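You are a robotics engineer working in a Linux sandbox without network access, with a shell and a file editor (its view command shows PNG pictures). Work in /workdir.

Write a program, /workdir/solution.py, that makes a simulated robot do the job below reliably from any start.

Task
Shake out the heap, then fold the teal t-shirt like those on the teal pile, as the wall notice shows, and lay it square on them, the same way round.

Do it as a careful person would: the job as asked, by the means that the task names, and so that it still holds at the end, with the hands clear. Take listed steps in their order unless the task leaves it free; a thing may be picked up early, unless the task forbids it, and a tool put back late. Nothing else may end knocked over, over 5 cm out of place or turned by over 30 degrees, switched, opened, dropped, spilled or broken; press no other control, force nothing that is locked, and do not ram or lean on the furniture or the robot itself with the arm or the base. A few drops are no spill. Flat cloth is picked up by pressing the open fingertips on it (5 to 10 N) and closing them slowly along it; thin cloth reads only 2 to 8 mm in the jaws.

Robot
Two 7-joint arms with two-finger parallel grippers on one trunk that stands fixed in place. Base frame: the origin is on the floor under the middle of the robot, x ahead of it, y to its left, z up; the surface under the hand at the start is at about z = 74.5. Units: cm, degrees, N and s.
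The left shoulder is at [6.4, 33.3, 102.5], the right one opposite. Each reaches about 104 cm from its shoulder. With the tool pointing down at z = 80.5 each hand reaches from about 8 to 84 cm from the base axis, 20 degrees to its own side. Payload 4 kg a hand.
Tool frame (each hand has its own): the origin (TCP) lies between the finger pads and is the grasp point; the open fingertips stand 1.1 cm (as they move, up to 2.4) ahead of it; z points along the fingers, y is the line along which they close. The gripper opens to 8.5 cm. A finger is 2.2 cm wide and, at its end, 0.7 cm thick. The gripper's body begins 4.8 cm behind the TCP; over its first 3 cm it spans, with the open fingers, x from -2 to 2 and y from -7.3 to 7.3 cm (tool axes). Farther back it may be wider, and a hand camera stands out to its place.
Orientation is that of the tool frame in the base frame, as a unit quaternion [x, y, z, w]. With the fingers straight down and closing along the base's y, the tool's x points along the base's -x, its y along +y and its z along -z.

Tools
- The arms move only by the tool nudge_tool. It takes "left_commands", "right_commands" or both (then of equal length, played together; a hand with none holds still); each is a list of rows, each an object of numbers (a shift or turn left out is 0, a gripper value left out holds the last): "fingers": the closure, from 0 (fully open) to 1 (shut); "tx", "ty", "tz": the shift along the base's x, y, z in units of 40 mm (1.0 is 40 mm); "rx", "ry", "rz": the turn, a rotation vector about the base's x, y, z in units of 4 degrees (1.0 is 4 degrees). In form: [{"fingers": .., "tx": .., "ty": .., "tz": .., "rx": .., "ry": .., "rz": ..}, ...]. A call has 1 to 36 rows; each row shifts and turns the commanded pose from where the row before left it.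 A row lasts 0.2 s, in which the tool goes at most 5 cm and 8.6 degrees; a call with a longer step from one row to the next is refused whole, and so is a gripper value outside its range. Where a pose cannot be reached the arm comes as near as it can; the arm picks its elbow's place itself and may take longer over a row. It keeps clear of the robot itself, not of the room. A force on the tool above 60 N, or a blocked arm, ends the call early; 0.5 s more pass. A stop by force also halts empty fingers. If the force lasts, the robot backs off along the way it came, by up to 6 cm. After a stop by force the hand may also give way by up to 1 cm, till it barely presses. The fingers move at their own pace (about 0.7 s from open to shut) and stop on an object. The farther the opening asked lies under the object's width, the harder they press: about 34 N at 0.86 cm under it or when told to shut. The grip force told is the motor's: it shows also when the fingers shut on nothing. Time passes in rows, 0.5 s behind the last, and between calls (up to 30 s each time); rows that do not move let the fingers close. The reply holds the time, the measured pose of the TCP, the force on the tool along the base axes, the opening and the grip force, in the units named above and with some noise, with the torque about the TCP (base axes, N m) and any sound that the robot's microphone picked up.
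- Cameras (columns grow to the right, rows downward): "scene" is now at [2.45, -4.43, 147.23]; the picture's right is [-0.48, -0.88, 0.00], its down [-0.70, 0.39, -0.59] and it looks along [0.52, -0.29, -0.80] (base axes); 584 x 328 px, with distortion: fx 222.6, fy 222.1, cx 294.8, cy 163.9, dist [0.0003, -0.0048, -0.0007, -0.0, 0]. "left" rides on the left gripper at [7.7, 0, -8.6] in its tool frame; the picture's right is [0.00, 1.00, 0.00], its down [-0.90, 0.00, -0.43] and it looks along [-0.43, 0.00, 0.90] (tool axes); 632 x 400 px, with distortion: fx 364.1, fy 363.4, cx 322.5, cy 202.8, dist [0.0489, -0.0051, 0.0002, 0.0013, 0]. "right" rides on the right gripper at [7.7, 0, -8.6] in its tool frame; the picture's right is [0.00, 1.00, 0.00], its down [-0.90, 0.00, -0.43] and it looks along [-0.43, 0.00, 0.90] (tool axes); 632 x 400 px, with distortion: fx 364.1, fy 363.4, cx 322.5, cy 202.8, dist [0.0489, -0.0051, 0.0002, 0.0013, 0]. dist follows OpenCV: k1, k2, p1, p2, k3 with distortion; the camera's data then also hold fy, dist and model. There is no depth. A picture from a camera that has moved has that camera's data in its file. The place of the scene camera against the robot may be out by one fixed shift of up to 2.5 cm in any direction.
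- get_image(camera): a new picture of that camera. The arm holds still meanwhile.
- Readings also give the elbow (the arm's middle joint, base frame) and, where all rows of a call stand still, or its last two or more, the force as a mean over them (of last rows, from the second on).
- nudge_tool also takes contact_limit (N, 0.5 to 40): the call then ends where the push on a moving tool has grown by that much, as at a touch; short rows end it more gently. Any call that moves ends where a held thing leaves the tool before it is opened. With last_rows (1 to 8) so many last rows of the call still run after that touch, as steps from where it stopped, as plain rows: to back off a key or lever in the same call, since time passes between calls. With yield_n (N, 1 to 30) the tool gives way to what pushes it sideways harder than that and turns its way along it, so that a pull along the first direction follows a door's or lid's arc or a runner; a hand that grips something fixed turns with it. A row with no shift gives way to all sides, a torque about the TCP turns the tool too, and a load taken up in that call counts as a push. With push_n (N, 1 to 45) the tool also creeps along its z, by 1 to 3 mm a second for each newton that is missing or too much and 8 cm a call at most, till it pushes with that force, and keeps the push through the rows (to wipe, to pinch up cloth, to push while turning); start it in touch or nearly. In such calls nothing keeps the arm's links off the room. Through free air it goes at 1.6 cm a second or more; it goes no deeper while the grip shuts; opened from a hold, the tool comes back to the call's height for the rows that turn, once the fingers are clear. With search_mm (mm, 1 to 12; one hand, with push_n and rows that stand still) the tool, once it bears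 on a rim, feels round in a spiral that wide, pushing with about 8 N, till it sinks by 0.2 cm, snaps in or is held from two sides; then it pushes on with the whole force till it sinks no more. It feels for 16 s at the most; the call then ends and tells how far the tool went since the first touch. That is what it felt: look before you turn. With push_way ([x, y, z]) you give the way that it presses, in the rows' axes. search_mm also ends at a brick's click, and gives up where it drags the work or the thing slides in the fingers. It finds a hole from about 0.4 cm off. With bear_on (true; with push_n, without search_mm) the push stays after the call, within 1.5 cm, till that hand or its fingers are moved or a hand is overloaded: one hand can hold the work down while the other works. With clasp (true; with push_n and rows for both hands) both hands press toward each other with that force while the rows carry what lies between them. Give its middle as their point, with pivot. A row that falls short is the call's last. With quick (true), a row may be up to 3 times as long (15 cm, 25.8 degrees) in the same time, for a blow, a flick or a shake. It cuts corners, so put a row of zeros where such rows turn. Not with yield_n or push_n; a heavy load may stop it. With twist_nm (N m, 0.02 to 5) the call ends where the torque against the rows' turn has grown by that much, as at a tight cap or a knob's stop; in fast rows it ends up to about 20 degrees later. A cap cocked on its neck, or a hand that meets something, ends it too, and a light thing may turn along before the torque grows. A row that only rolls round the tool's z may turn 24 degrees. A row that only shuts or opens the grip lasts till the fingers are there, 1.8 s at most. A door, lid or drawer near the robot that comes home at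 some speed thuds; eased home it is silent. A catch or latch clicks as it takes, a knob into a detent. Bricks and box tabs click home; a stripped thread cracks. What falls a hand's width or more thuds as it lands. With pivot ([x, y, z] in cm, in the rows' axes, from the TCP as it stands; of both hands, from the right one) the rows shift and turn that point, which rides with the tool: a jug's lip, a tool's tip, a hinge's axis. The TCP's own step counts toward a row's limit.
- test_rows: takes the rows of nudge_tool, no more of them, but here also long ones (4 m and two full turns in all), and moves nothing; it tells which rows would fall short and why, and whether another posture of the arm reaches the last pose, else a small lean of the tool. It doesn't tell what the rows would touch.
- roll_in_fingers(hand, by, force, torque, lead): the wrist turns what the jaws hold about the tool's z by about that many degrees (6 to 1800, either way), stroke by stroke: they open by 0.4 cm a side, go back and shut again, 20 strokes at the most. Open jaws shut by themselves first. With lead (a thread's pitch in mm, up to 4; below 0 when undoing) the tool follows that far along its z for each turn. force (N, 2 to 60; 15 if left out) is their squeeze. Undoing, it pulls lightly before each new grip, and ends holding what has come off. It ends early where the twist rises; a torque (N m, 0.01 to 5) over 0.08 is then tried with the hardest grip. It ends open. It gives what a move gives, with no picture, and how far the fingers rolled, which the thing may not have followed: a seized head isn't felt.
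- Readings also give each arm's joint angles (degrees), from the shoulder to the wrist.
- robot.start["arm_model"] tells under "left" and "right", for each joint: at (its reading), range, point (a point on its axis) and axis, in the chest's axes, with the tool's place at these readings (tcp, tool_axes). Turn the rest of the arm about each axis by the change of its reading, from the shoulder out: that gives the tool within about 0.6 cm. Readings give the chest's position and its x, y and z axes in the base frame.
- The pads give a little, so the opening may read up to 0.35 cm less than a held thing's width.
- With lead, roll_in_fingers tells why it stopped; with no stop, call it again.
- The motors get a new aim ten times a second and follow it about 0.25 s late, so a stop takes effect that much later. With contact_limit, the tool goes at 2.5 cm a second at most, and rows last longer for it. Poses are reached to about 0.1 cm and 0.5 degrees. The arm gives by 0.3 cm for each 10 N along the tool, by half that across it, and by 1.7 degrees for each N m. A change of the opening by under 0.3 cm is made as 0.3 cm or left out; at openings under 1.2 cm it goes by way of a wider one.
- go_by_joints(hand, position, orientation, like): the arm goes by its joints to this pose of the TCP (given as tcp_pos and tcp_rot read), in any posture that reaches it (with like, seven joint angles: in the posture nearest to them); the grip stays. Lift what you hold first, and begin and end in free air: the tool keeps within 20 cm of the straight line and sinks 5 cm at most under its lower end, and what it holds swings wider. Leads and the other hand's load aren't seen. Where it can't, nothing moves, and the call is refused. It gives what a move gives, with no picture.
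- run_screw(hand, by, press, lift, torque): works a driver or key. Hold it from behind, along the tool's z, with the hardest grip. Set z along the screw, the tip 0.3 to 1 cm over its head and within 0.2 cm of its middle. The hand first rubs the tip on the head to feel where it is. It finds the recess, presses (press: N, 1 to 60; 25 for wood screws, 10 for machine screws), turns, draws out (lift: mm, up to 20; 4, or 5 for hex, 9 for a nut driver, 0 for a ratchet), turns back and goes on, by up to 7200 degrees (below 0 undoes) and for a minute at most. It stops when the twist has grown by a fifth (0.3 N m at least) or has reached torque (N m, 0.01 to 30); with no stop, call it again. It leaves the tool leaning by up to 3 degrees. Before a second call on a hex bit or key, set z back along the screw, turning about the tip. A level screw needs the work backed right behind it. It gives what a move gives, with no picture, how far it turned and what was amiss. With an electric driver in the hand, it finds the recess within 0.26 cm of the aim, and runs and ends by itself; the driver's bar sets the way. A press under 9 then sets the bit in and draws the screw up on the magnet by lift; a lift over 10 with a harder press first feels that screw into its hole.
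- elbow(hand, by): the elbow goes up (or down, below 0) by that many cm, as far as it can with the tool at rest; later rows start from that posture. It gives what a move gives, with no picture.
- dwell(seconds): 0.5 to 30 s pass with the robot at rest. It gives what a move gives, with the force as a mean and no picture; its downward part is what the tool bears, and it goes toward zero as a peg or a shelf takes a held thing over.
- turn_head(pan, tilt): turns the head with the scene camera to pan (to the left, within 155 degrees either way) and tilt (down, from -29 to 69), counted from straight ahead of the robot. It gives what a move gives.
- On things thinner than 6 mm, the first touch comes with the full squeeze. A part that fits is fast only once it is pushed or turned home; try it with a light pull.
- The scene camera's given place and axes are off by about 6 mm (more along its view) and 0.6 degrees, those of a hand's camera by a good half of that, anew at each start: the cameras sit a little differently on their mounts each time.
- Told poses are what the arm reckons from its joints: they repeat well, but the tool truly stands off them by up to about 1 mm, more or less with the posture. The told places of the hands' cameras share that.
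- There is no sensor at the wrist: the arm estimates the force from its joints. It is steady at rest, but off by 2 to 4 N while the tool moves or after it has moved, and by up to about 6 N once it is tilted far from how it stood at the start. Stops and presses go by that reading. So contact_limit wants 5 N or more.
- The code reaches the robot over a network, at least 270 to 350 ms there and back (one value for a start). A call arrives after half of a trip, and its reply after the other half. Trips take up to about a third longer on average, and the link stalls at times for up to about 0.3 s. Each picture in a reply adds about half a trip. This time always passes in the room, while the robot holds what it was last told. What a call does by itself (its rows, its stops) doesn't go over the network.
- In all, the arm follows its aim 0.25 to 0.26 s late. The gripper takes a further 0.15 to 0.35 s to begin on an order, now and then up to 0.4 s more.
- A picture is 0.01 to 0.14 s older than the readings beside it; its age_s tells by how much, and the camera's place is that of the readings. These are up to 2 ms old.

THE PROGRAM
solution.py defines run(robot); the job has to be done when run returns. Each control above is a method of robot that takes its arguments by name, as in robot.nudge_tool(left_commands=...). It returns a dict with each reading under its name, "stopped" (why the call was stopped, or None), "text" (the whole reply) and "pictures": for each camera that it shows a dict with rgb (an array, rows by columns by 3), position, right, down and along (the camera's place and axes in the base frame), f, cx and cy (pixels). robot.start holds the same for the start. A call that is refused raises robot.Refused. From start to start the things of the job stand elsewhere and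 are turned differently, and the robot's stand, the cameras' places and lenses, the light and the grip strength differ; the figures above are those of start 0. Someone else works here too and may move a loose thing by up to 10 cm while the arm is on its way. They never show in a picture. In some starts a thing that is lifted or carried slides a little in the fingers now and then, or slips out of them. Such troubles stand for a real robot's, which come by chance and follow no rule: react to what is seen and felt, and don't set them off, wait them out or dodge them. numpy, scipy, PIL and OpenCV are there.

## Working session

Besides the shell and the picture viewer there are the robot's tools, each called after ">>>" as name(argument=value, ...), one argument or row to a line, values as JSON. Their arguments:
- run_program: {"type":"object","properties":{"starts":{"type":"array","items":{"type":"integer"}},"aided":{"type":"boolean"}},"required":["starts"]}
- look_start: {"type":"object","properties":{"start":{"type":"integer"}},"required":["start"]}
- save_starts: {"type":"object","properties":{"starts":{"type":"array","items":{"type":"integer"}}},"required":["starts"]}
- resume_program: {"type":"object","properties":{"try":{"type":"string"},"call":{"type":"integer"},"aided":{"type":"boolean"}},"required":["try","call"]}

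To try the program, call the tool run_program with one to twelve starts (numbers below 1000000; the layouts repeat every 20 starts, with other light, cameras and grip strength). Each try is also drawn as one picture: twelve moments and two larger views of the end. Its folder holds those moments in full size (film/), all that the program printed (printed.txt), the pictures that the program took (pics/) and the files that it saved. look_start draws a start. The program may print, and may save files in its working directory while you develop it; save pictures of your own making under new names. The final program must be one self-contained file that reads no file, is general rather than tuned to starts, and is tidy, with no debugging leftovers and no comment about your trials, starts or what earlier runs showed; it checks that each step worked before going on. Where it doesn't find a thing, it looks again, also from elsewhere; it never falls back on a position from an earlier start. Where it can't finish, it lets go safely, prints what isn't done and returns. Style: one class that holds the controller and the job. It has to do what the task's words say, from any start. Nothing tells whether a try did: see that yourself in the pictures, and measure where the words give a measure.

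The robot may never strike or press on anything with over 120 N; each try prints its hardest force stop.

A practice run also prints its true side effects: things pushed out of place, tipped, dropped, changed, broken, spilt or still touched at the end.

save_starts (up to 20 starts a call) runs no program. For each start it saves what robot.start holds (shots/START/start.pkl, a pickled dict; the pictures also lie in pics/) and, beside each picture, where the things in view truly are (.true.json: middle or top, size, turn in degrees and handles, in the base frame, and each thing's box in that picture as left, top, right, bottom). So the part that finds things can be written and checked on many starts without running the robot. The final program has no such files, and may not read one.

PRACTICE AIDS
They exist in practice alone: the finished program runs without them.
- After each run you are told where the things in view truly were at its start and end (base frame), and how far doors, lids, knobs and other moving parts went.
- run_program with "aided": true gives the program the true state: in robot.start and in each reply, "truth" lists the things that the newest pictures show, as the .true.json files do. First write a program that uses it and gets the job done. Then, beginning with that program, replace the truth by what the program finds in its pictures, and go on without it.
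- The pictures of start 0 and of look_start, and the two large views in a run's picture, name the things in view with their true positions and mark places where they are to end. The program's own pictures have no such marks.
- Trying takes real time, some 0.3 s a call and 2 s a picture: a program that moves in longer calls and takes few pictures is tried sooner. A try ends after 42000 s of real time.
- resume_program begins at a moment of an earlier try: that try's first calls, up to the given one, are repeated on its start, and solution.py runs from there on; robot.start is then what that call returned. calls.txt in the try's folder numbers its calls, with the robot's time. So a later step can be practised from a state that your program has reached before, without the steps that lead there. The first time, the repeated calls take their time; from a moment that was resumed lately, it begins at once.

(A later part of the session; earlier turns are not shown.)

```bash
cd /workdir/dev; cat src/b_ctl.py src/c_grip.py
```

```text
class ShirtFolder:
    """Drives the two arms and does the job. A step that goes wrong raises RuntimeError."""

    def __init__(self, robot):
        self.robot = robot
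        self.reading = robot.start
        self.poses = {}                 # where each hand will be once the queued rows have run
        self.rows = []                  # per row: hand -> (pose, opening or None)
        self.pile = None                # the pile's frame when last seen
        self.home = None                # the pile's own frame, while it stands elsewhere
        self.package = None             # the folded shirt's frame and size
        self.end = None                 # a place near which an end of the shirt was left
        self.stacked = False            # whether the shirt may lie on the pile
        for hand in (L, R):
            self.resync(hand)

    # ------------------------------------------------------------ moving

    def measured(self, hand):
        """The place of the hand's TCP and its axes, in the base frame."""
        return np.array(self.reading[hand + "_tcp_pos"]), Rotation.from_quat(self.reading[hand + "_tcp_rot"]).as_matrix()

    def resync(self, hand):
        tcp, axes = self.measured(hand)
        tips = AXES @ (tcp + FINGERTIP * axes[:, 2] - ORIGIN)
        self.poses[hand] = pose_from(tips, AXES @ axes, self.poses[hand][5] if hand in self.poses else 90)

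    def gap(self, hand):
        return self.reading[hand + "_finger_gap"]

    def holds(self, hand):
        return EMPTY < self.gap(hand) < 1.4

    def go(self, paths, step=4.8, turn=8.0, gaps=None):
        """Queue a joint move of the hands through their waypoints (or to a single pose)."""
        paths = {hand: list(np.atleast_2d(path)) for hand, path in paths.items()}
        count = max(map(len, paths.values()))
        fine, effort = {}, 1e-9
        for hand, path in paths.items():
            path = [self.poses[hand]] * (count + 1 - len(path)) + path
            between = [eased(hand, p) for a, b in zip(path, path[1:]) for p in np.linspace(a, b, 17)[1:]]
            fine[hand] = np.array(path[:1] + between)
            axes = attitude(fine[hand])
            shifts = np.linalg.norm(np.diff(fine[hand][:, :3] - FINGERTIP * axes[:, :, 2], axis=0), axis=1)
            turns = np.degrees(Rotation.from_matrix(axes[1:] @ axes[:-1].transpose(0, 2, 1)).magnitude())
            effort = np.maximum(effort, np.maximum(shifts / step, turns / turn))
            self.poses[hand] = fine[hand][-1]
        run = np.r_[0, np.cumsum(effort)]
        for mark in np.linspace(0, run[-1], int(np.ceil(run[-1])) + 1)[1:]:
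            self.rows.append({hand: (np.array([np.interp(mark, run, column) for column in fine[hand].T]),
                                     (gaps or {}).get(hand)) for hand in paths})

    def creep(self, gaps, count, way=(0, 0), up=.05):
        """Queue rows that barely move, while the fingers go to these openings."""
        for _ in range(count):
            for hand in gaps:
                self.poses[hand] = shifted(self.poses[hand], way, up)
            self.rows.append({hand: (self.poses[hand], gap) for hand, gap in gaps.items()})

    def commands(self, hand, rows, longest):
        tcp, axes = self.measured(hand)
        commands = []
        for row in rows:
            p, gap = row.get(hand, (None, None))
            shift = turn = np.zeros(3)
            if p is not None:
                aim = AXES.T @ attitude(p)
                shift = p[:3] @ AXES + ORIGIN - FINGERTIP * aim[:, 2] - tcp
                turn = Rotation.from_matrix(aim @ axes.T).as_rotvec(degrees=True)
                shift = shift * min(1, 4.98 * longest / (np.linalg.norm(shift) + 1e-9))
                turn = turn * min(1, 8.55 * longest / (np.linalg.norm(turn) + 1e-9))
                tcp, axes = tcp + shift, Rotation.from_rotvec(turn, degrees=True).as_matrix() @ axes
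            commands.append(dict(zip(("tx", "ty", "tz", "rx", "ry", "rz"), (np.r_[shift, turn] / 4).tolist())))
            if gap is not None:
                commands[-1]["fingers"] = float(np.clip(1 - gap / OPEN, 0, 1))
        return commands

    def play(self, closing=(), **options):
        """Run the queued rows, and check that the hands got there and kept what they held."""
        rows, self.rows = self.rows, []
        while rows:
            part = rows[:int(np.ceil(len(rows) / np.ceil(len(rows) / 36)))]
            hands = [hand for hand in (L, R) if any(hand in row for row in part)]
            self.reading = self.robot.nudge_tool(
                **{hand + "_commands": self.commands(hand, part, 3 if options.get("quick") else 1) for hand in hands},
                **options)
            stop, text = self.reading["stopped"], self.reading["text"]
            row = re.search(r"(?:stopped in|arm can:) row (\d+)", text)
            short = re.search(r"short by ([\d.]+) cm", text)
            trouble = None
            if any(self.gap(hand) < EMPTY for hand in (L, R) if hand not in closing):
                trouble = "the cloth slipped out of the fingers"
            elif "out of reach" in text:
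                trouble = None if row and short and float(short.group(1)) < 2.5 else "a place is out of reach"
            elif stop and "contact_limit" not in options and not (row and "left the tool" in text):
                trouble = f"a move was stopped: {stop}"
            if trouble or "contact_limit" in options:
                for hand in (L, R):
                    self.resync(hand)
                if trouble:
                    raise RuntimeError(trouble)
                return
            rows = rows[max(1, int(row.group(1)) - (not short)) if row else len(part):]

    # ------------------------------------------------------------ looking

    def view(self, hand, height=.4):
        return top_view(self.robot.get_image(camera=hand)["pictures"][hand], self.gap(hand), height)

    def look(self, spots, height=.4, park=True):
        """Bring the right hand over these places, open, and return what its camera sees."""
        views = []
        for spot in np.atleast_2d(spots) - [0, 6]:
            here = self.poses[R]
            azimuth = np.clip(bearing(spot - SHOULDER[R][:2]) + 5, 62, 95)
            paths = {R: [shifted(here, up=max(0, 14 - here[2])), pose(spot, 51, azimuth, 22, 90)]}
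            if park and not np.allclose(self.poses[L], PARKED, atol=2):
                paths[L] = self.aside()
            self.go(paths, gaps={R: OPEN})
            self.play()
            views.append(self.view(R, height))
        for hand in (L, R) if park else (R,):
            self.straighten(hand)
        return merged(views)

    def straighten(self, hand):
        """Bring the elbow high and a little outward, out of the other arm's way."""
        like = np.array(self.reading[hand + "_joint angles"], float)
        roll = ELBOW_ROLL[hand]
        if abs(like[2] - roll) < (12 if hand == L else 20):
            return
        tips, bend = self.poses[hand], np.radians(like[3])
        wrist = (tips[:3] - HAND * pointing(tips[3:5]) - SHOULDER[hand]) @ AXES
        pitch = np.arctan2(np.hypot(*wrist[:2]), wrist[2]) - np.arctan2(np.sin(bend), UPPER_ARM / FOREARM + np.cos(bend))
        swing = np.degrees(np.arctan2(FOREARM * np.sin(bend) * np.sin(np.radians(roll)), np.hypot(*wrist[:2])))
        like[[0, 1, 2, 4]] = bearing(wrist) * (1 if hand == R else -1) + swing, np.degrees(pitch), roll, -roll
        try:
            self.reading = self.robot.go_by_joints(hand=hand, position=list(self.reading[hand + "_tcp_pos"]),
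                                                   orientation=list(self.reading[hand + "_tcp_rot"]), like=like.tolist())
        except self.robot.Refused:
            self.reading = self.robot.elbow(hand=hand, by=20)

    def shirt_in(self, view, near):
        """The patch of cloth nearest to a place, leaving out the pile."""
        across, along = within(self.pile, np.dstack([MAP_U, MAP_V])).transpose(2, 0, 1)
        view.seen &= (across < -WIDTH / 2 - 2) | (across > WIDTH / 2 + 6) | (np.abs(along) > LENGTH / 2 + 4)
        cloth = patch(view, near)
        if cloth is None:
            raise RuntimeError("the shirt is not in view")
        return cloth

    # ------------------------------------------------------------ gripping

    def bear(self, hands, force, deeper=.4):
        """Lower or raise fingertips that touch until they press with about this force."""
        lowest = {hand: self.poses[hand][2] - deeper for hand in hands}
        for _ in range(5):
            lack = {hand: force - self.reading[hand + "_ft_force"][2] for hand in hands}
            down = {hand: np.clip(n / 18, -1, self.poses[hand][2] - lowest[hand]) for hand, n in lack.items() if abs(n) > 5}
            moves = {hand: shifted(self.poses[hand], up=-by) for hand, by in down.items() if abs(by) > .1}
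            if not moves:
                return
            self.go(moves)
            self.play()

    def pinch(self, grips, force=8.0, rise=2.0):
        """Press the open fingertips on the cloth and close them; try wider if they come up empty.

        `grips` holds the arguments of each hand's stance.
        """
        for wider in (0, 1.5, 3):
            opening = {hand: grip["gap"] + wider for hand, grip in grips.items()}
            spots = {hand: stance(hand, **{**grip, "gap": opening[hand]}) for hand, grip in grips.items()}
            if wider:
                self.creep(opening, 4)
            else:
                self.go({hand: shifted(p, up=8) for hand, p in spots.items()}, gaps=opening)
            self.go({hand: shifted(p, up=2) for hand, p in spots.items()})
            self.go({hand: shifted(p, up=-force / 25) for hand, p in spots.items()}, step=1.5)
            self.play()
            self.bear(spots, force)
            self.creep(dict.fromkeys(spots, 0), round(1.5 + max(opening.values())), (.03, .03), .015)
            self.go({hand: shifted(self.poses[hand], up=rise + force / 25) for hand in spots})
            self.play(closing=spots)
            if max(map(self.gap, spots)) > .85:
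                self.creep(dict.fromkeys(spots, 0), 2)
                self.play(closing=spots)
            grips = {hand: grip for hand, grip in grips.items() if not self.holds(hand)}
            if not grips:
                return
        raise RuntimeError("the fingers did not get hold of the cloth")

    def release(self, hands, azimuth, stroke=0.0, gap=3.5):
        """Queue: open a little, stroke the held edge out toward `azimuth`, and rise."""
        self.creep(dict.fromkeys(hands, gap), 4, .15 * unit(azimuth), .02)
        if stroke:
            self.go({hand: shifted(self.poses[hand], stroke * unit(azimuth)) for hand in hands}, step=2)
        self.go({hand: shifted(self.poses[hand], up=6) for hand in hands})

    def aside(self):
        """The left hand's way to its place off the table."""
        here = self.poses[L]
        return [np.r_[(here[:2] + PARKED[:2]) / 2, max(here[2], 15), (here[3:] + PARKED[3:]) / 2], PARKED]
```

```bash
cd /workdir/dev; cat src/d1_open.py src/d2_fold.py
```

```text
    # ------------------------------------------------------------ shaking out

    def find_heap(self):
        """The shirt's patch, seen from right above, wherever it lies on the table."""
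        for near in np.array([(-10, 75), (-35, 75), (20, 75), (-10, 102)], float):
            try:
                middle = self.shirt_in(self.look(near, 1.0), near).points.mean(0)
            except RuntimeError:
                continue
            u, v = np.clip(middle, (-25, 62), (30, 95))
            cloth = self.shirt_in(self.look((u, v), 1.0), middle)
            if sample(cloth.seen, cloth.rim).mean() < .9:
                cloth = self.shirt_in(self.look([(u, 64), (u, 96)], 1.0), middle)
            return cloth
        raise RuntimeError("the shirt is not on the table")

    def hang_and_shake(self):
        """Lift the heap by an end that sticks out, shake it, and lay it down full length."""
        tip, azimuth = protrusion(self.find_heap(), self.end)
        self.end = None
        self.pinch({R: dict(at=tip - 2.8 * unit(azimuth), closing=azimuth + 90, gap=6, height=.2)})
        top = pose((-36, 68), 80, 135, 80)
        self.go({R: [shifted(self.poses[R], up=22), top]})
        self.play()
        for _ in range(3):
            self.go({R: shifted(top, (4, 0), -7)}, step=14, turn=24)
            self.creep({R: 0}, 1)
            self.go({R: top}, step=14, turn=24)
            self.creep({R: 0}, 1)
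        self.play(quick=True)
        self.go({R: [pose((-2, 65), 46, 110, 40), pose((31, 64), 11, 80, 0)]})
        self.go({L: pose((-31, 52), 30, 90, 30)}, gaps={L: OPEN})
        self.play()

    def spread_by_the_ends(self):
        """Take the other end too, and lay the shirt down hanging between the hands."""
        cloth = self.shirt_in(self.view(L, 1.0), (-25, 64))
        tail = cloth.rim[np.argmin(cloth.rim[:, 0])]
        if np.linalg.norm(tail - self.poses[R][:2]) < 52:
            self.let_go()
            self.end = tail
            raise RuntimeError("the shirt was not held by an end")
        azimuth = outward(cloth, tail)
        self.pinch({L: dict(at=tail - 3 * unit(azimuth), closing=azimuth + 90, gap=6.5, height=.2)})
        span = np.linalg.norm(self.poses[R][:2] - self.poses[L][:2]) + 4
        right = np.sqrt(span ** 2 - 12 ** 2) - 34
        self.go({L: [pose((-32, 68), 22, 92, 50), pose((-34, 77), 51.5, 95, 88), pose((-34, 77), 43, 95, 80),
                     pose((-34, 54), 12, 95, 30), pose((-34, 49), 4, 95, 20)],
                 R: [pose((right - 2, 78), 25, 90, 30), pose((right, 89), 53.5, 112, 70), pose((right, 89), 45, 108, 60),
                     pose((right, 63), 13, 80, 5), pose((right, 58), 5, 70, 0)]})
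        self.release([R], -90, gap=5)

    def lay_by_a_side(self):
        """Take the sleeve that now lies free, and lay the shirt down to the right, collar away."""
        held, dropped = self.poses[L][:2], self.poses[R][:2]
        way, diagonal = bearing(dropped - held), bearing(np.add(TIP, HEM))
        cloth = self.shirt_in(self.look((-2, 78), park=False), (0, 70))
        fits = []
        for side, end in ((-1, HEM), (1, TIP)):         # the left hand has a corner of the hem, or a sleeve
            turn = way + side * (diagonal + 12)
            guess = np.r_[held - place([0, 0, turn], [2.5 - end[0], end[1]]), turn]
            fits.append(fit(cloth, sleeve(side), around(guess, 5, 12)))
        (frame, share), (mirrored, other_share) = fits
        if other_share > max(.5, share):
            self.let_go()
            self.end = place(mirrored, TIP)
        if share < max(.5, other_share):
            raise RuntimeError("no sleeve lies free beside the corner that is held")
        self.pinch({R: sleeve_top(frame, -1)})
        self.lay_to_the_right(50.5)

    def lay_to_the_right(self, span):
        """Hang the shirt from the side that the hands hold, and lay it down with that side on the right."""
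        self.go(abreast([pose((-28, 52), 24, 90, 35), pose((-32, 45), 58, 92, 55)],
                        [pose((-20, 0), 30, 95, 50), pose((-42, 0), 69.5, 122, 80)], span))
        self.creep({L: 0, R: 0}, 2)
        self.go(abreast([pose((-29, 55), 45, 90, 45), pose((9, 55.5), 10, 60, 30, 70), pose((16, 55.5), 4, 52, 30, 65)],
                        [pose((-25, 0), 53, 110, 70), pose((20, 0), 11, 88, 28), pose((27, 0), 4, 84, 25)], span))
        self.release((L, R), 0, gap=4.5)

    # ------------------------------------------------------------ folding

    def find_side(self, side, guess):
        """One side of the open shirt: the frames of its body and its sleeve, and the corner of its hem."""
        spots = place(guess, [[14 * side, 8], [0, 38], [20 * side, 50]])
        cloth = self.shirt_in(self.look(np.maximum(spots, (-20, 60))), place(guess, [0, 35]))
        body, body_share = fit(cloth, flank(side), around(guess, 5, 8))
        arm, _ = fit(cloth, sleeve(side), around(body, 3, 8))
        _, arm_share = fit(cloth, sleeve(side, cuff=()), arm, scales=(1, 1))
        corner = edge_along(cloth, place(body, [17 * side, 2.5]), body[2] + 90 - 90 * side, 11)
        self.end = place(guess, [TIP[0] * side, TIP[1]])
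        if body_share < .45 or arm_share < .55 or corner is None:
            raise RuntimeError("the shirt does not lie open")
        return SimpleNamespace(side=side, cloth=cloth, body=body, arm=arm, corner=corner,
                               slack=within(arm, corner)[1] - 2.5, flat=body_share > .6 and arm_share > .78)

    def take_side(self, found, far=None):
        """Pinch a side at its hem and its sleeve. Returns how far apart the hands then hold it taut."""
        turn = found.body[2]
        near = dict(at=found.corner - 1.1 * found.side * unit(turn), closing=turn - 20 * (found.side > 0), gap=4.5, pitch=10)
        far = far or sleeve_top(found.arm, found.side)
        self.pinch({L: near, R: far}, rise=1.5)
        return np.linalg.norm(far["at"] - near["at"]) + np.clip(found.slack, 0, 2.5) + .3

    def fold_sides(self):
        """Lay the shirt out until it lies flat and face down, and fold both sides in."""
        for _ in range(LAYS):
            found = self.find_side(-1, OPENED)
            if found.cloth.printed < 20:
                self.fold_left_side(found)
                found = self.find_side(1, LAID)
                if self.fold_right_side(found):
                    return
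            self.lay_to_the_right(self.take_side(found))
        raise RuntimeError("the shirt does not come to lie flat")

    def fold_left_side(self, found):
        """Lift the shirt by its left side, lay it out smooth, and fold that side in."""
        span = self.take_side(found)
        u, v = LAID[:2] + (0, 3.5)
        near = [pose((u + 5, v), 25, 80, 30), pose((u + 19, v), 52, 72, 50), pose((u + 30, v), 60, 60, 58),
                pose((u + 29.5, v), 46, 60, 52), pose((u - 8, v), 9, 85, 20), pose((u - 20, v), 3.5, 90, 20)]
        far = [pose((u - 1, 0), 29, 100, 45), pose((u + 22, 0), 61, 102, 65), pose((u + 40, 0), 68, 98, 70),
               pose((u + 27.5, 0), 53, 104, 58), pose((u - 10, 0), 14, 104, 45), pose((u - 21, 0), 6, 115, 52)]
        self.go(abreast(near, far, span))
        self.play()
        ends = abreast([pose((u - 4.5, v + .3), SIDE_Z[0], 90, 15)], [pose((u - 1, 0), SIDE_Z[1], 98, 40)], span - .3)
        self.go({hand: arc(self.poses[hand], ends[hand][0], rise) for hand, rise in ((L, 2), (R, 5))}, step=3.5)
        self.release((L, R), 0, stroke=SIDE_STROKE, gap=SIDE_OPEN)

    def fold_right_side(self, found):
        """Fold the other side in, if it lies flat and the first fold is straight and well placed."""
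        cloth, arm = found.cloth, found.arm
        line, bulge = fold_line(cloth, found.body, -1, np.arange(4, 57, 2))
        halves = within(line, [found.body[:2], place(arm, [0, NAPE[1]])])[:, 0]
        tip = cloth.rim[np.argmin(np.linalg.norm(cloth.rim - place(arm, np.add(TIP, (4, 0))), axis=1))]
        tucked = TIP[0] - within(arm, tip)[0]
        astray = np.abs(halves - np.divide(STRIP, 2)).max()
        if not found.flat or bulge > 2 or astray > 3 or tucked > 6.5 or found.slack > 5.5:
            return False
        self.take_side(found, dict(at=tip - TIP_BITE * unit(line[2]), closing=line[2], gap=4.5, pitch=10))
        corner, tip = within(line, [found.corner, tip])
        rippled = np.clip(2 * PIT[0] - corner[0] - (LAID[0] - 1.15 - line[0]), 0, 4)    # hem that is not in view
        width = np.clip(halves[1] + STRIP[1] / 2, STRIP[1] - 1.3, STRIP[1] + 1.2)
        ends = {L: [2 * STRIP[0] + 7.7 - corner[0] - 1.5 * rippled, corner[1] + 1.5],
                R: [2 * width + 2 + TIP_BITE - tip[0], tip[1]]}
        paths = {}
        for hand, height, rise in ((L, SIDE_Z[0], 3), (R, SIDE_Z[1], 8)):
            lean_u, lean_v, heading = self.poses[hand][3:]
            paths[hand] = arc(self.poses[hand], np.r_[place(line, ends[hand]), height, -lean_u, lean_v, 180 - heading], rise)
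        self.go(paths, step=3.5)
        self.release((L, R), line[2] + 180, stroke=SIDE_STROKE, gap=SIDE_OPEN)
        return True

    def find_strip(self):
        """The shirt with its sides in: its patch, the frame along its left edge and the grips on its hem."""
        cloth = self.shirt_in(self.look(place(LAID, [[0, 50], [0, 30], [0, 10]]), .8), place(LAID, [0, 33]))
        frame, size = box(cloth)
        self.end = place(frame, size / 2)
        frame[:2] = place(frame, [0, -size[1] / 2])
        (left, right), bulges = zip(*(fold_line(cloth, frame, side, np.arange(4, 57, 2)) for side in (-1, 1)))
        widths = within(left, place(right, [[0, 4], [0, 56]]))[:, 0]
        if np.abs(widths - STRIP).max() > 3.5 or max(bulges) > 2.5 or abs(size[1] - NECK[1]) > 4:
            raise RuntimeError("the sides are not folded in neatly")
        hem, _ = fold_line(cloth, np.r_[place(left, [widths[0] / 2, 10]), left[2] - 90], 1, np.arange(-9, 9.1, 1.5))
        grips = {}
        for hand, side in ((L, -1), (R, 1)):
            edge = edge_along(cloth, place(hem, [-3, 0]), hem[2] + 90 * side, 20)
            if edge is None:
                raise RuntimeError("the hem is not in view")
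            along = side * np.clip(side * within(hem, edge)[1] - 2.5, 8, 13)
            edge = edge_along(cloth, place(hem, [-3, along]), hem[2], 6)
            at = place(hem, [np.clip(0 if edge is None else within(hem, edge)[0], -1, 1) - HEM_BITE, along])
            grips[hand] = dict(at=at, closing=left[2] + 90, gap=4, scoop=6, firm=True, heading=180)
        return cloth, left, grips

    def fold_hem(self):
        """Draw the shirt nearer by its hem, see where the collar has come to, and lay the hem up."""
        cloth, left, grips = self.find_strip()
        rim = within(left, cloth.rim)
        rim, top = np.roll(rim, -np.argmin(rim[:, 1]), axis=0), rim[:, 1].max()
        shoulders = outline(rim[rim[:, 1] > top - 18])
        marks = {hand: within(left, grips[hand]["at"]) + (apart, 0) for hand, apart in ((L, -HEM_APART), (R, HEM_APART))}
        start = (grips[L]["at"][1] + grips[R]["at"][1]) / 2
        self.pinch(grips)
        self.go({hand: [pose(place(left, mark + (0, v - start)), height, 90, lean, self.poses[hand][5])
                        for v, height, lean in ((43, 9, 0), (29.5, 23, 0), (44, 25, 8), (52, 23, 20))]
                 for hand, mark in marks.items()}, step=4)
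        self.play()

        expected = np.r_[place(left, [0, 83.5 - left[1] - top]), left[2]]
        view = self.view(L, .8)
        view.seen &= MAP_V > 64
        frame, share = fit(self.shirt_in(view, place(expected, [WIDTH / 2, top - 6])), shoulders, around(expected, 3, 4))
        if share < .6:
            frame = expected
        fold = top - .75 - LENGTH
        self.go({hand: [pose(place(frame, [x, 2 * fold - 2 - y - short]), height, 90, lean, self.poses[hand][5])
                        for short, height, lean in ((11.5, 16, 10), (0, HEM_HEIGHT, 0 if hand == L else -20))]
                 for hand, (x, y) in marks.items()}, step=4)
        self.release((L, R), frame[2] + 90, stroke=HEM_STROKE, gap=HEM_OPEN)
```

```bash
cd /workdir/dev; cat src/e_pile.py src/f_stack.py src/g_job.py src/z_run.py; cat build.sh; cat hooks.py; cat x29.py
```

```text
    # ------------------------------------------------------------ the pile

    def find_pile(self, near):
        """Look at the pile from right above it, and note its frame."""
        half = np.array([WIDTH, LENGTH]) / 2
        shape = outline(half * [(-1, .75), (-1, -1), (1, -1), (1, .75)])
        for _ in range(4):
            cloth = patch(self.look(near, PILE_TOP - .6), near, least=300)
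            if cloth is None:
                near = np.array([(near[0] + 30) % 90, 78.])
                continue
            frame, share = fit(cloth, shape, [np.r_[at, turn] for at in (cloth.points.mean(0), near)
                                              for turn in range(-30, 31, 15)])
            if share > .5 and np.linalg.norm(frame[:2] - near) < 9:
                self.pile = frame
                return frame
            near = frame[:2]
        raise RuntimeError("the pile is not in view")

    def push_pile(self, goal):
        """Slide the pile along one arc to a frame, with both open fingertips against a long side."""
        start = self.pile
        turn, chord = goal[2] - start[2], goal[:2] - start[:2]
        way = within(np.r_[0, 0, start[2] + turn / 2], chord)
        side = -np.sign(way[0])
        offset = np.clip((side * WIDTH / 2 * way[1] - 300 * np.radians(turn)) / way[0], -11, 11)
        frames = [np.r_[start[:2] + share * place([0, 0, turn * (share - 1) / 2], chord), start[2] + turn * share]
                  for share in np.linspace(0, 1, 7)]

        def against(frame, clear):
            at = place(frame, [side * (WIDTH / 2 + 1.1 + clear), offset])
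            return stance(R, at, frame[2] + 90, OPEN, .5, pitch=0 if side > 0 else 35, heading=0, firm=True)

        ready = against(start, 3.5)
        self.go({R: [shifted(ready, up=16), shifted(ready, up=4.5)]}, gaps={R: OPEN})
        self.play()
        self.go({R: ready})
        self.play(contact_limit=15)
        if self.poses[R][2] > ready[2] + 1.5:           # the fingers came down on something
            return self.find_pile(start[:2])
        self.go({R: against(start, -1)}, step=1.2)
        self.go({R: [against(frame, 0) for frame in frames[1:]]}, step=3)
        self.go({R: against(goal, 3.5)}, step=2)
        self.play()
        return self.find_pile(goal[:2])

    def move_pile(self, goal, tolerance):
        """Push the pile until it lies near a frame: within `tolerance` across, along and in turn."""
        for _ in range(6):
            miss = np.r_[within(goal, self.pile[:2]), self.pile[2] - goal[2]]
            if np.all(np.abs(miss) < tolerance):
                return
            if abs(miss[0]) < max(1.5 * abs(miss[1]), abs(miss[2]) / 3):     # too near to steer: take a new run
                self.push_pile(np.r_[place(self.pile, [12 if goal[0] < 40 else -12, 0]), self.pile[2]])
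            elif abs(miss[0]) > 30 and self.stacked:
                self.push_pile(np.r_[(self.pile + goal)[:2] / 2, (self.pile[2] + 2 * bearing(goal - self.pile) + goal[2]) / 4])
            else:
                self.push_pile(goal)
        raise RuntimeError("the pile did not go where it was pushed")

    # ------------------------------------------------------------ turning over onto the pile

    def find_package(self, near):
        """Look at the folded shirt from above: its frame and size."""
        frame, size = box(self.shirt_in(self.look(near, 1.0), near))
        if abs(size[0] - WIDTH) > 4.5 or abs(size[1] - LENGTH) > 4.5:
            raise RuntimeError("the folded shirt is not the size of those on the pile")
        return frame, size

    def slide_package(self):
        """Draw the folded shirt to the left under the fingertips of both hands."""
        frame, size = self.find_package(np.array([LAID[0], 66]))
        marks = {L: [5 - size[0] / 2, 4.5 - size[1] / 2], R: [6.5 - size[0] / 2, 24 - size[1] / 2]}
        starts, ends = ({hand: stance(hand, place(f, mark), f[2], 2, .6, pitch=18)
                         for hand, mark in marks.items()} for f in (frame, PACKAGE))
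        self.go({hand: [shifted(p, up=10), shifted(p, up=3)] for hand, p in starts.items()}, gaps={L: 2, R: 2})
        self.go(starts, step=1.5)
        self.play()
        self.bear(starts, 8)
        self.go({hand: shifted(p, up=self.poses[hand][2] - starts[hand][2]) for hand, p in ends.items()}, step=3)
        self.go({hand: shifted(p, up=8) for hand, p in ends.items()})

    def fetch_pile(self):
        """Slide the pile up beside the folded shirt, where both hands reach it."""
        frame, size = self.package = self.find_package(PACKAGE[:2])
        self.home = self.find_pile(self.pile[:2])
        for room, tolerance in ((10, (5, 3, 10)), (3, (1, 2, 5))):
            goal = place(frame, [(size[0] + WIDTH) / 2 + room, LANDING[1]])
            self.move_pile(np.r_[goal, frame[2] + LANDING[2]], tolerance)

    def turn_over(self):
        """Take the left edge with both hands and roll the shirt over, low, onto the pile.

        The hands turn with the cloth, as far as the arms allow, so that its halves keep together.
        """
        frame, size = self.package
        cloth = self.shirt_in(self.look(frame[:2], 1.0), frame[:2])
        grips = {}
        for hand, inside, inward, scoop, pitch in ((L, 8 - size / 2, 45, 22, 10), (R, [0, FLIP_FAR - size[1] / 2], 0, 18, 25)):
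            inward += frame[2]
            edge = edge_along(cloth, place(frame, inside), inward + 180, 22)
            if edge is None:
                raise RuntimeError("the folded shirt's edge is not in view")
            grips[hand] = dict(at=edge + 2.35 * unit(inward), closing=inward, gap=5.5, firm=True, heading=inward + 90,
                               scoop=scoop, pitch=pitch)
        self.pinch(grips, force=9, rise=1.5)
        self.stacked = True
        turn = self.pile[2] - LANDING[2]
        mirror = np.r_[self.pile[:2] - place([0, 0, turn], LANDING[:2]), turn]
        paths = {L: [], R: []}
        for hand in paths:
            start = self.poses[hand]
            end = place(mirror, within(frame, grips[hand]["at"]) * [-1, 1])
            for share, height, turned in zip((.1, .27, .6, .82, 1), (.6 * FLIP_TOP, .92 * FLIP_TOP, FLIP_TOP, FLIP_TOP, FLIP_HEIGHT), FLIP_TIMING):
                tips = np.r_[start[:2] + share * (end - start[:2]), height]
                if hand == L:
                    lean = start[3:5] + share * ((22, 24) - start[3:5])
                    paths[L].append(np.r_[tips, lean, start[5] - FLIP_ROLL * share ** .8])
                else:
                    over = Rotation.from_rotvec(np.r_[unit(turn + 90), 0] * FLIP_TURN * turned, degrees=True)
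                    paths[R].append(pose_from(tips, over.as_matrix() @ attitude(start), start[5]))
        self.go(paths, step=4)
        self.creep({L: FLIP_OPEN, R: FLIP_OPEN}, 4, .15 * unit(turn), .02)
        self.go({hand: shifted(self.poses[hand], (FLIP_STROKE - (hand == L)) * unit(turn - 22 * (hand == L))) for hand in paths}, step=2)
        self.go({hand: shifted(self.poses[hand], up=7) for hand in paths})

    def check_stack(self):
        """See that the shirt lies face up and square on the pile."""
        self.look(self.pile[:2], PILE_TOP + 1)

    def return_pile(self):
        """Slide the pile back to where it stood."""
        if self.home is not None:
            self.find_pile(self.pile[:2])
            self.move_pile(self.home, (2, 2.5, 10))
            self.home = None

    # ------------------------------------------------------------ the job

    def let_go(self, hands=(L, R)):
        """Open these hands and lift them clear."""
        self.creep({hand: np.clip(self.gap(hand), 4.5, OPEN) for hand in hands}, 5)
        self.go({hand: shifted(self.poses[hand], up=max(0, 12 - self.poses[hand][2])) for hand in hands})
        if L in hands:
            self.go({L: self.aside()})
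        self.play(closing=hands)

    def lay_aside(self):
        """Draw out on the table what a hand still holds, and note where a sleeve is to be expected."""
        if self.stacked:
            return
        if self.holds(R):
            self.let_go([L])
            self.go({R: [shifted(self.poses[R], up=max(0, 30 - self.poses[R][2])),
                         pose((-30, 96), 58, 125, 72), pose((-32, 62), 6, 110, 20)]})
            self.end = np.array([-32, 62])
        elif self.holds(L):
            self.let_go([R])
            self.go({R: pose((40, 72), 45, 70, 20)})
            self.go({L: [pose((-5, 60), 58, 75, 58), pose((-42, 58), 6, 100, 20)]})
            self.end = np.array([35, 64])
        self.play()

    def clear_pile(self):
        """Take the shirt off the pile again, if it lies there: by an end that trails, or by a shoulder."""
        if not self.stacked:
            return
        cloth = patch(self.look(self.pile[:2] - (8, 0), 2), self.pile[:2], least=300)
        if cloth is None:
            raise RuntimeError("the pile is not in view")
        beyond = (np.abs(within(self.pile, cloth.rim)) - (WIDTH / 2, LENGTH / 2)).max(1) * (cloth.rim[:, 1] > NEAR_EDGE + 2)
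        if beyond.max() > 8:
            tip = cloth.rim[np.argmax(beyond)]
            grip = dict(at=tip - 3 * unit(outward(cloth, tip)), closing=outward(cloth, tip) + 90, height=.4)
        else:
            grip = dict(at=place(self.pile, [-9, 12]), closing=self.pile[2] + 90, height=PILE_TOP + .5)
        self.pinch({R: dict(grip, gap=6)})
        self.stacked = False
        self.lay_aside()
        self.let_go()

    def attempt(self, *steps):
        """Take these steps in turn. Returns what went wrong, with the hands free, or None."""
        try:
            for step in steps:
                step()
            return None
        except (RuntimeError, self.robot.Refused) as error:
            trouble = f"{step.__name__.replace('_', ' ')}: {error}"
        for remedy in (self.lay_aside, self.let_go, self.let_go):
            self.rows = []
            for hand in (L, R):
                self.resync(hand)
            try:
                remedy()
            except (RuntimeError, self.robot.Refused):
                continue
            if remedy == self.let_go:
                break
        return trouble

    def locate_pile(self):
        self.find_pile(np.array([60, 77.]) if self.pile is None else self.pile[:2])

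    def work(self):
        """Do the job, beginning anew from the heap where a step goes wrong."""
        for _ in range(ATTEMPTS):
            trouble = self.attempt(
                self.clear_pile, self.return_pile, self.locate_pile,
                self.hang_and_shake, self.spread_by_the_ends, self.lay_by_a_side,
                self.fold_sides, self.fold_hem,
                self.slide_package, self.fetch_pile, self.turn_over, self.check_stack)
            if trouble is None:
                break
            print(f"A step went wrong ({trouble}).")
            if self.reading["t"] > PATIENCE:
                break
        if trouble:
            print("Not done: the shirt does not lie neatly folded on the pile.")
        if self.attempt(self.return_pile) and self.attempt(self.return_pile):
            print("Not done: the pile is not back in its place.")


def run(robot):
    ShirtFolder(robot).work()
#!/bin/sh
# build.sh [experiment]: solution.py = src/* (+ hooks + experiment)
cd /workdir/dev
if [ -n "$1" ]; then cat src/[a-y]*_*.py hooks.py $1.py > ../solution.py; else cat src/*.py > ../solution.py; fi


# ---- dev hooks
import json, os, sys, time
np.set_printoptions(precision=1, suppress=True, linewidth=190)
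DRY = bool(os.environ.get('DRY'))
def start_no():
    try: return int(os.getcwd().split('start')[-1])
    except Exception: return int(os.environ.get('START', 0))
def tt(p): return (np.asarray(p, float) - ORIGIN) @ AXES.T
class Spy:
    def __init__(s, r):
        s.r = r; s.start = r.start; s.Refused = r.Refused; s.t0 = time.time(); s.out = sys.stdout if DRY else open('log.txt', 'w'); s.n = 0; s.last = r.start; s.slabs = None; s.shirt = None; s.prev = ''; s.limit = None
        s.log('begin', time.strftime('%H:%M:%S'))
    def log(s, *a): s.out.write(' '.join(map(str, a)) + '\n'); s.out.flush()
    def who(s):
        f = sys._getframe(2); o = []
        while f:
            if f.f_code.co_name not in ('play', 'view', 'run', 'dev', '<module>', 'f', 'work') and 'self' in f.f_locals and isinstance(f.f_locals['self'], ShirtFolder): o.append(f.f_code.co_name)
            f = f.f_back
        return '<'.join(o[:2])
    def nudge_tool(s, **k):
        if s.limit and time.time() > s.limit: raise KeyboardInterrupt
        r = s.last = s.r.nudge_tool(**k); s.n += 1; o = f"#{s.n}[{r['t']:.1f}|{time.time()-s.t0:.0f}] {s.who()}({len(k.get('left_commands') or k.get('right_commands'))})"
        for h in (L, R):
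            if h + '_commands' in k:
                p = tt(np.array(r[h+'_tcp_pos']) + 2.4 * Rotation.from_quat(r[h+'_tcp_rot']).as_matrix()[:, 2])
                o += f" {h[0].upper()}{p} F{(AXES@r[h+'_ft_force']).round().astype(int)} g{r[h+'_finger_gap']:.2f}" + (f" q{','.join(str(round(x)) for x in r[h+'_joint angles'])}" if DRY or r['stopped'] or len(k.get(h+'_commands')) > 9 else '')
        for l in r['text'].split('\n'):
            if l and not l.startswith(('t:', 'left_', 'right_', 'chest', 'head pan', 'stops so far', 'taken')) and 'allow a turn' not in l: o += '\n   ! ' + l[:200]
        s.log(o); return r
    def get_image(s, camera):
        r = s.r.get_image(camera=camera); s.n += 1; tr = r.get('truth'); o = ''; sl = []
        for t in (tr['things'] if isinstance(tr, dict) else tr or []):
            if 'own_corners' in t: s.shirt = t; o += f" shirt {tt(t['own_corners']).round(1).tolist()} neck {tt(t['neck'])} open {t['lies_open']} top {t['top_z']-74.5:.1f}"
            elif 'folded' in t['name']: sl.append(np.r_[tt(t['centre']), t['yaw'] + 135])
        if sl: s.slabs = sorted(sl, key=lambda x: -x[2]); o += ' pile ' + ' '.join(str(x[[0, 1, 3]]) for x in s.slabs)
        s.log(f'#{s.n} pic {camera}' + (o if o != s.prev else '')); s.prev = o; return r
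    def turn_head(s, **k): s.n += 1; s.last = s.r.turn_head(**k); return s.last
    def elbow(s, **k):
        s.n += 1; s.last = r = s.r.elbow(**k); s.log(f"#{s.n}[{r['t']:.1f}] elbow {k} q{np.round(r[k['hand']+'_joint angles'])} {r['stopped']}"); return r
    def go_by_joints(s, **k):
        s.n += 1; s.last = r = s.r.go_by_joints(**k); s.log(f"#{s.n}[{r['t']:.1f}] joints {k['hand']} like{np.round(k['like'])} q{np.round(r[k['hand']+'_joint angles'])} {r['stopped']}"); return r
    def dwell(s, **k): s.n += 1; s.last = s.r.dwell(**k); return s.last
def dev(robot, f, minutes=None):
    spy = Spy(robot); c = ShirtFolder(spy); c.log = spy.log; g = globals(); g['print'] = spy.log
    if minutes: spy.limit = time.time() + 60 * minutes
    for name in ('fit', 'box', 'fold_line'):
        def wrap(fn=g[name], name=name):
            def w(*a, **k):
                r = fn(*a, **k); spy.log('  ', name, sys._getframe(1).f_code.co_name, r[0], np.round(r[1], 2).tolist()); return r
            return w
        g[name] = wrap()
    try: f(c)
    except RuntimeError as e: spy.log('ERROR', e)
    except KeyboardInterrupt: spy.log('LATE')
    finally: json.dump({k: np.asarray(v).tolist() for k, v in spy.last.items() if 'joint angles' in k or 'gap' in k}, open('end.json', 'w'))
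k=start_no()%20; V={}
if k%3==0: V.update(FLIP_FAR=24)
if k%2==1: V.update(HEM_BITE=.1,HEM_APART=.6)
globals().update(V)
def stereo(c):
    for d in ((10,0),(-20,0)): c.go({R:shifted(c.poses[R],d,-12*(d[0]>0))}); c.play(); c.robot.get_image(camera=R)
def comb(c):
    c.log('== comb'); F=c.pile
    for a,b in (((0,-4),(17,-15)),((0,6),(18,6))):
        w=F[2]+bearing(np.subtract(b,a)); P=[stance(R,place(F,q),w+90,6,PILE_TOP+1.6,pitch=-10,heading=w,firm=True) for q in (a,b)]
        c.go({R:[shifted(P[0],up=8),shifted(P[0],up=3)]},gaps={R:6}); c.go({R:P[0]},step=1.5); c.play(); c.go({R:P[1]},step=3); c.go({R:shifted(P[1],up=7)})
    c.log('== combed'); c.look(F[:2],PILE_TOP+1); stereo(c)
def peek(c):
    pinch,creep=c.pinch,c.creep
    def p(grips,**k):
        c.log('   grips',[(h[0],np.round(g['at'],1).tolist(),stance(h,**g)[3:].round().tolist()) for h,g in grips.items()]); pinch(grips,**k)
        if c.step=='turn_over': c.robot.get_image(camera=L); c.robot.get_image(camera=R)
    c.pinch=p
    for s in 'clear_pile return_pile let_go lay_aside hang_and_shake spread_by_the_ends lay_by_a_side lay_to_the_right find_side fold_left_side fold_right_side find_strip fold_hem slide_package fetch_pile turn_over check_stack'.split():
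        def w(*a,f=getattr(c,s),s=s):
            c.log('==',s); c.step=s; r=f(*a)
            if s=='find_side': c.log('   side',r.side,'flat',r.flat,'printed',round(r.cloth.printed),'slack',round(r.slack,1))
            if s=='find_strip': c.log('== hem_up')
            if s=='check_stack': stereo(c); comb(c)
            return r
        w.__name__=s; setattr(c,s,w)
def job(c):
    c.log(V); peek(c); c.robot.turn_head(pan=-38,tilt=42); c.work()
def run(robot): dev(robot,job,minutes=160)
```

```bash
cd /workdir/dev; cat sub.py; cat z5.py
```

```text
def sub(f,a,b):
    f='/workdir/dev/'+f; s=open(f).read(); assert s.count(a)==1,(f,a,s.count(a)); open(f,'w').write(s.replace(a,b))
A,B,C,D1,D2,E_,F,G=('src/'+n for n in 'a_base.py b_ctl.py c_grip.py d1_open.py d2_fold.py e_pile.py f_stack.py g_job.py'.split())
from z2 import *
import time
ims=[]
for k in (40,41,42,43,44,45,46,47,48,49,51):
    r=f'029_start{k}'; G=looks(r); L=open(f'/workdir/runs/{r}/log.txt').read()
    b=[g for g in G if g.step=='fetch_pile' and g.fits and 'find_pile' in g.fits[-1]][-1]; pile=frames(b)[-1]
    c=[g for g in groups(r) if g.step=='check_stack'][0]; P=[pic(r,n) for n in c.pics]
    bare=x.patch(x.top_view(pic(r,b.pics[-1]),8.5,3.3),pile[:2],300); shape=x.outline(x.within(pile,bare.rim))
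    cl=x.patch(x.top_view(P[0],8.5,4.2),pile[:2],300); f,s=x.fit(cl,shape,pile,scales=(5,)*5); d=1.8*(f-pile)
    q=x.within(pile,cl.rim); over=(np.abs(q)-[14.3,18.25]).max()
    t=time.time(); pl,H=x.relief(P,pile); inner=(np.abs(pl[...,0])<11.8)&(pl[...,1]>-15.7)&(pl[...,1]<6)
    pr=cl.mask&(cl.seen>0)&~x.top_view(P[0],8.5,4.2).teal; pc=x.within(pile,np.c_[x.MAP_U[pr],x.MAP_V[pr]]).mean(0)
    top=float(re.findall(r' top ([\d.]+)',L[L.index('== check_stack'):])[0])-3.9
    print(k,'offset',np.r_[x.place([0,0,-pile[2]],d[:2]),d[2]],f'over {over:.1f} med {np.median(H):.1f} inner {np.median(H[inner]):.1f} p99 {np.percentile(H,99):.1f} max {H.max():.1f} true {top:.1f} cover {(H[inner]>.5).mean():.2f} printed {cl.printed:.0f} at',pc,f'{time.time()-t:.1f}s', 'bare',np.ptp(x.within(pile,bare.rim),axis=0))
    im=cv2.applyColorMap(np.clip(H[::-1]/6*255,0,255).astype(np.uint8),cv2.COLORMAP_JET)[...,::-1]; im=cv2.resize(im,None,fx=1.4,fy=1.4); im=np.ascontiguousarray(np.pad(im,((3,3),(3,3),(0,0)))); cv2.putText(im,str(k),(5,15),0,.5,(255,255,255)); ims.append(im)
sheet(ims,6)
```

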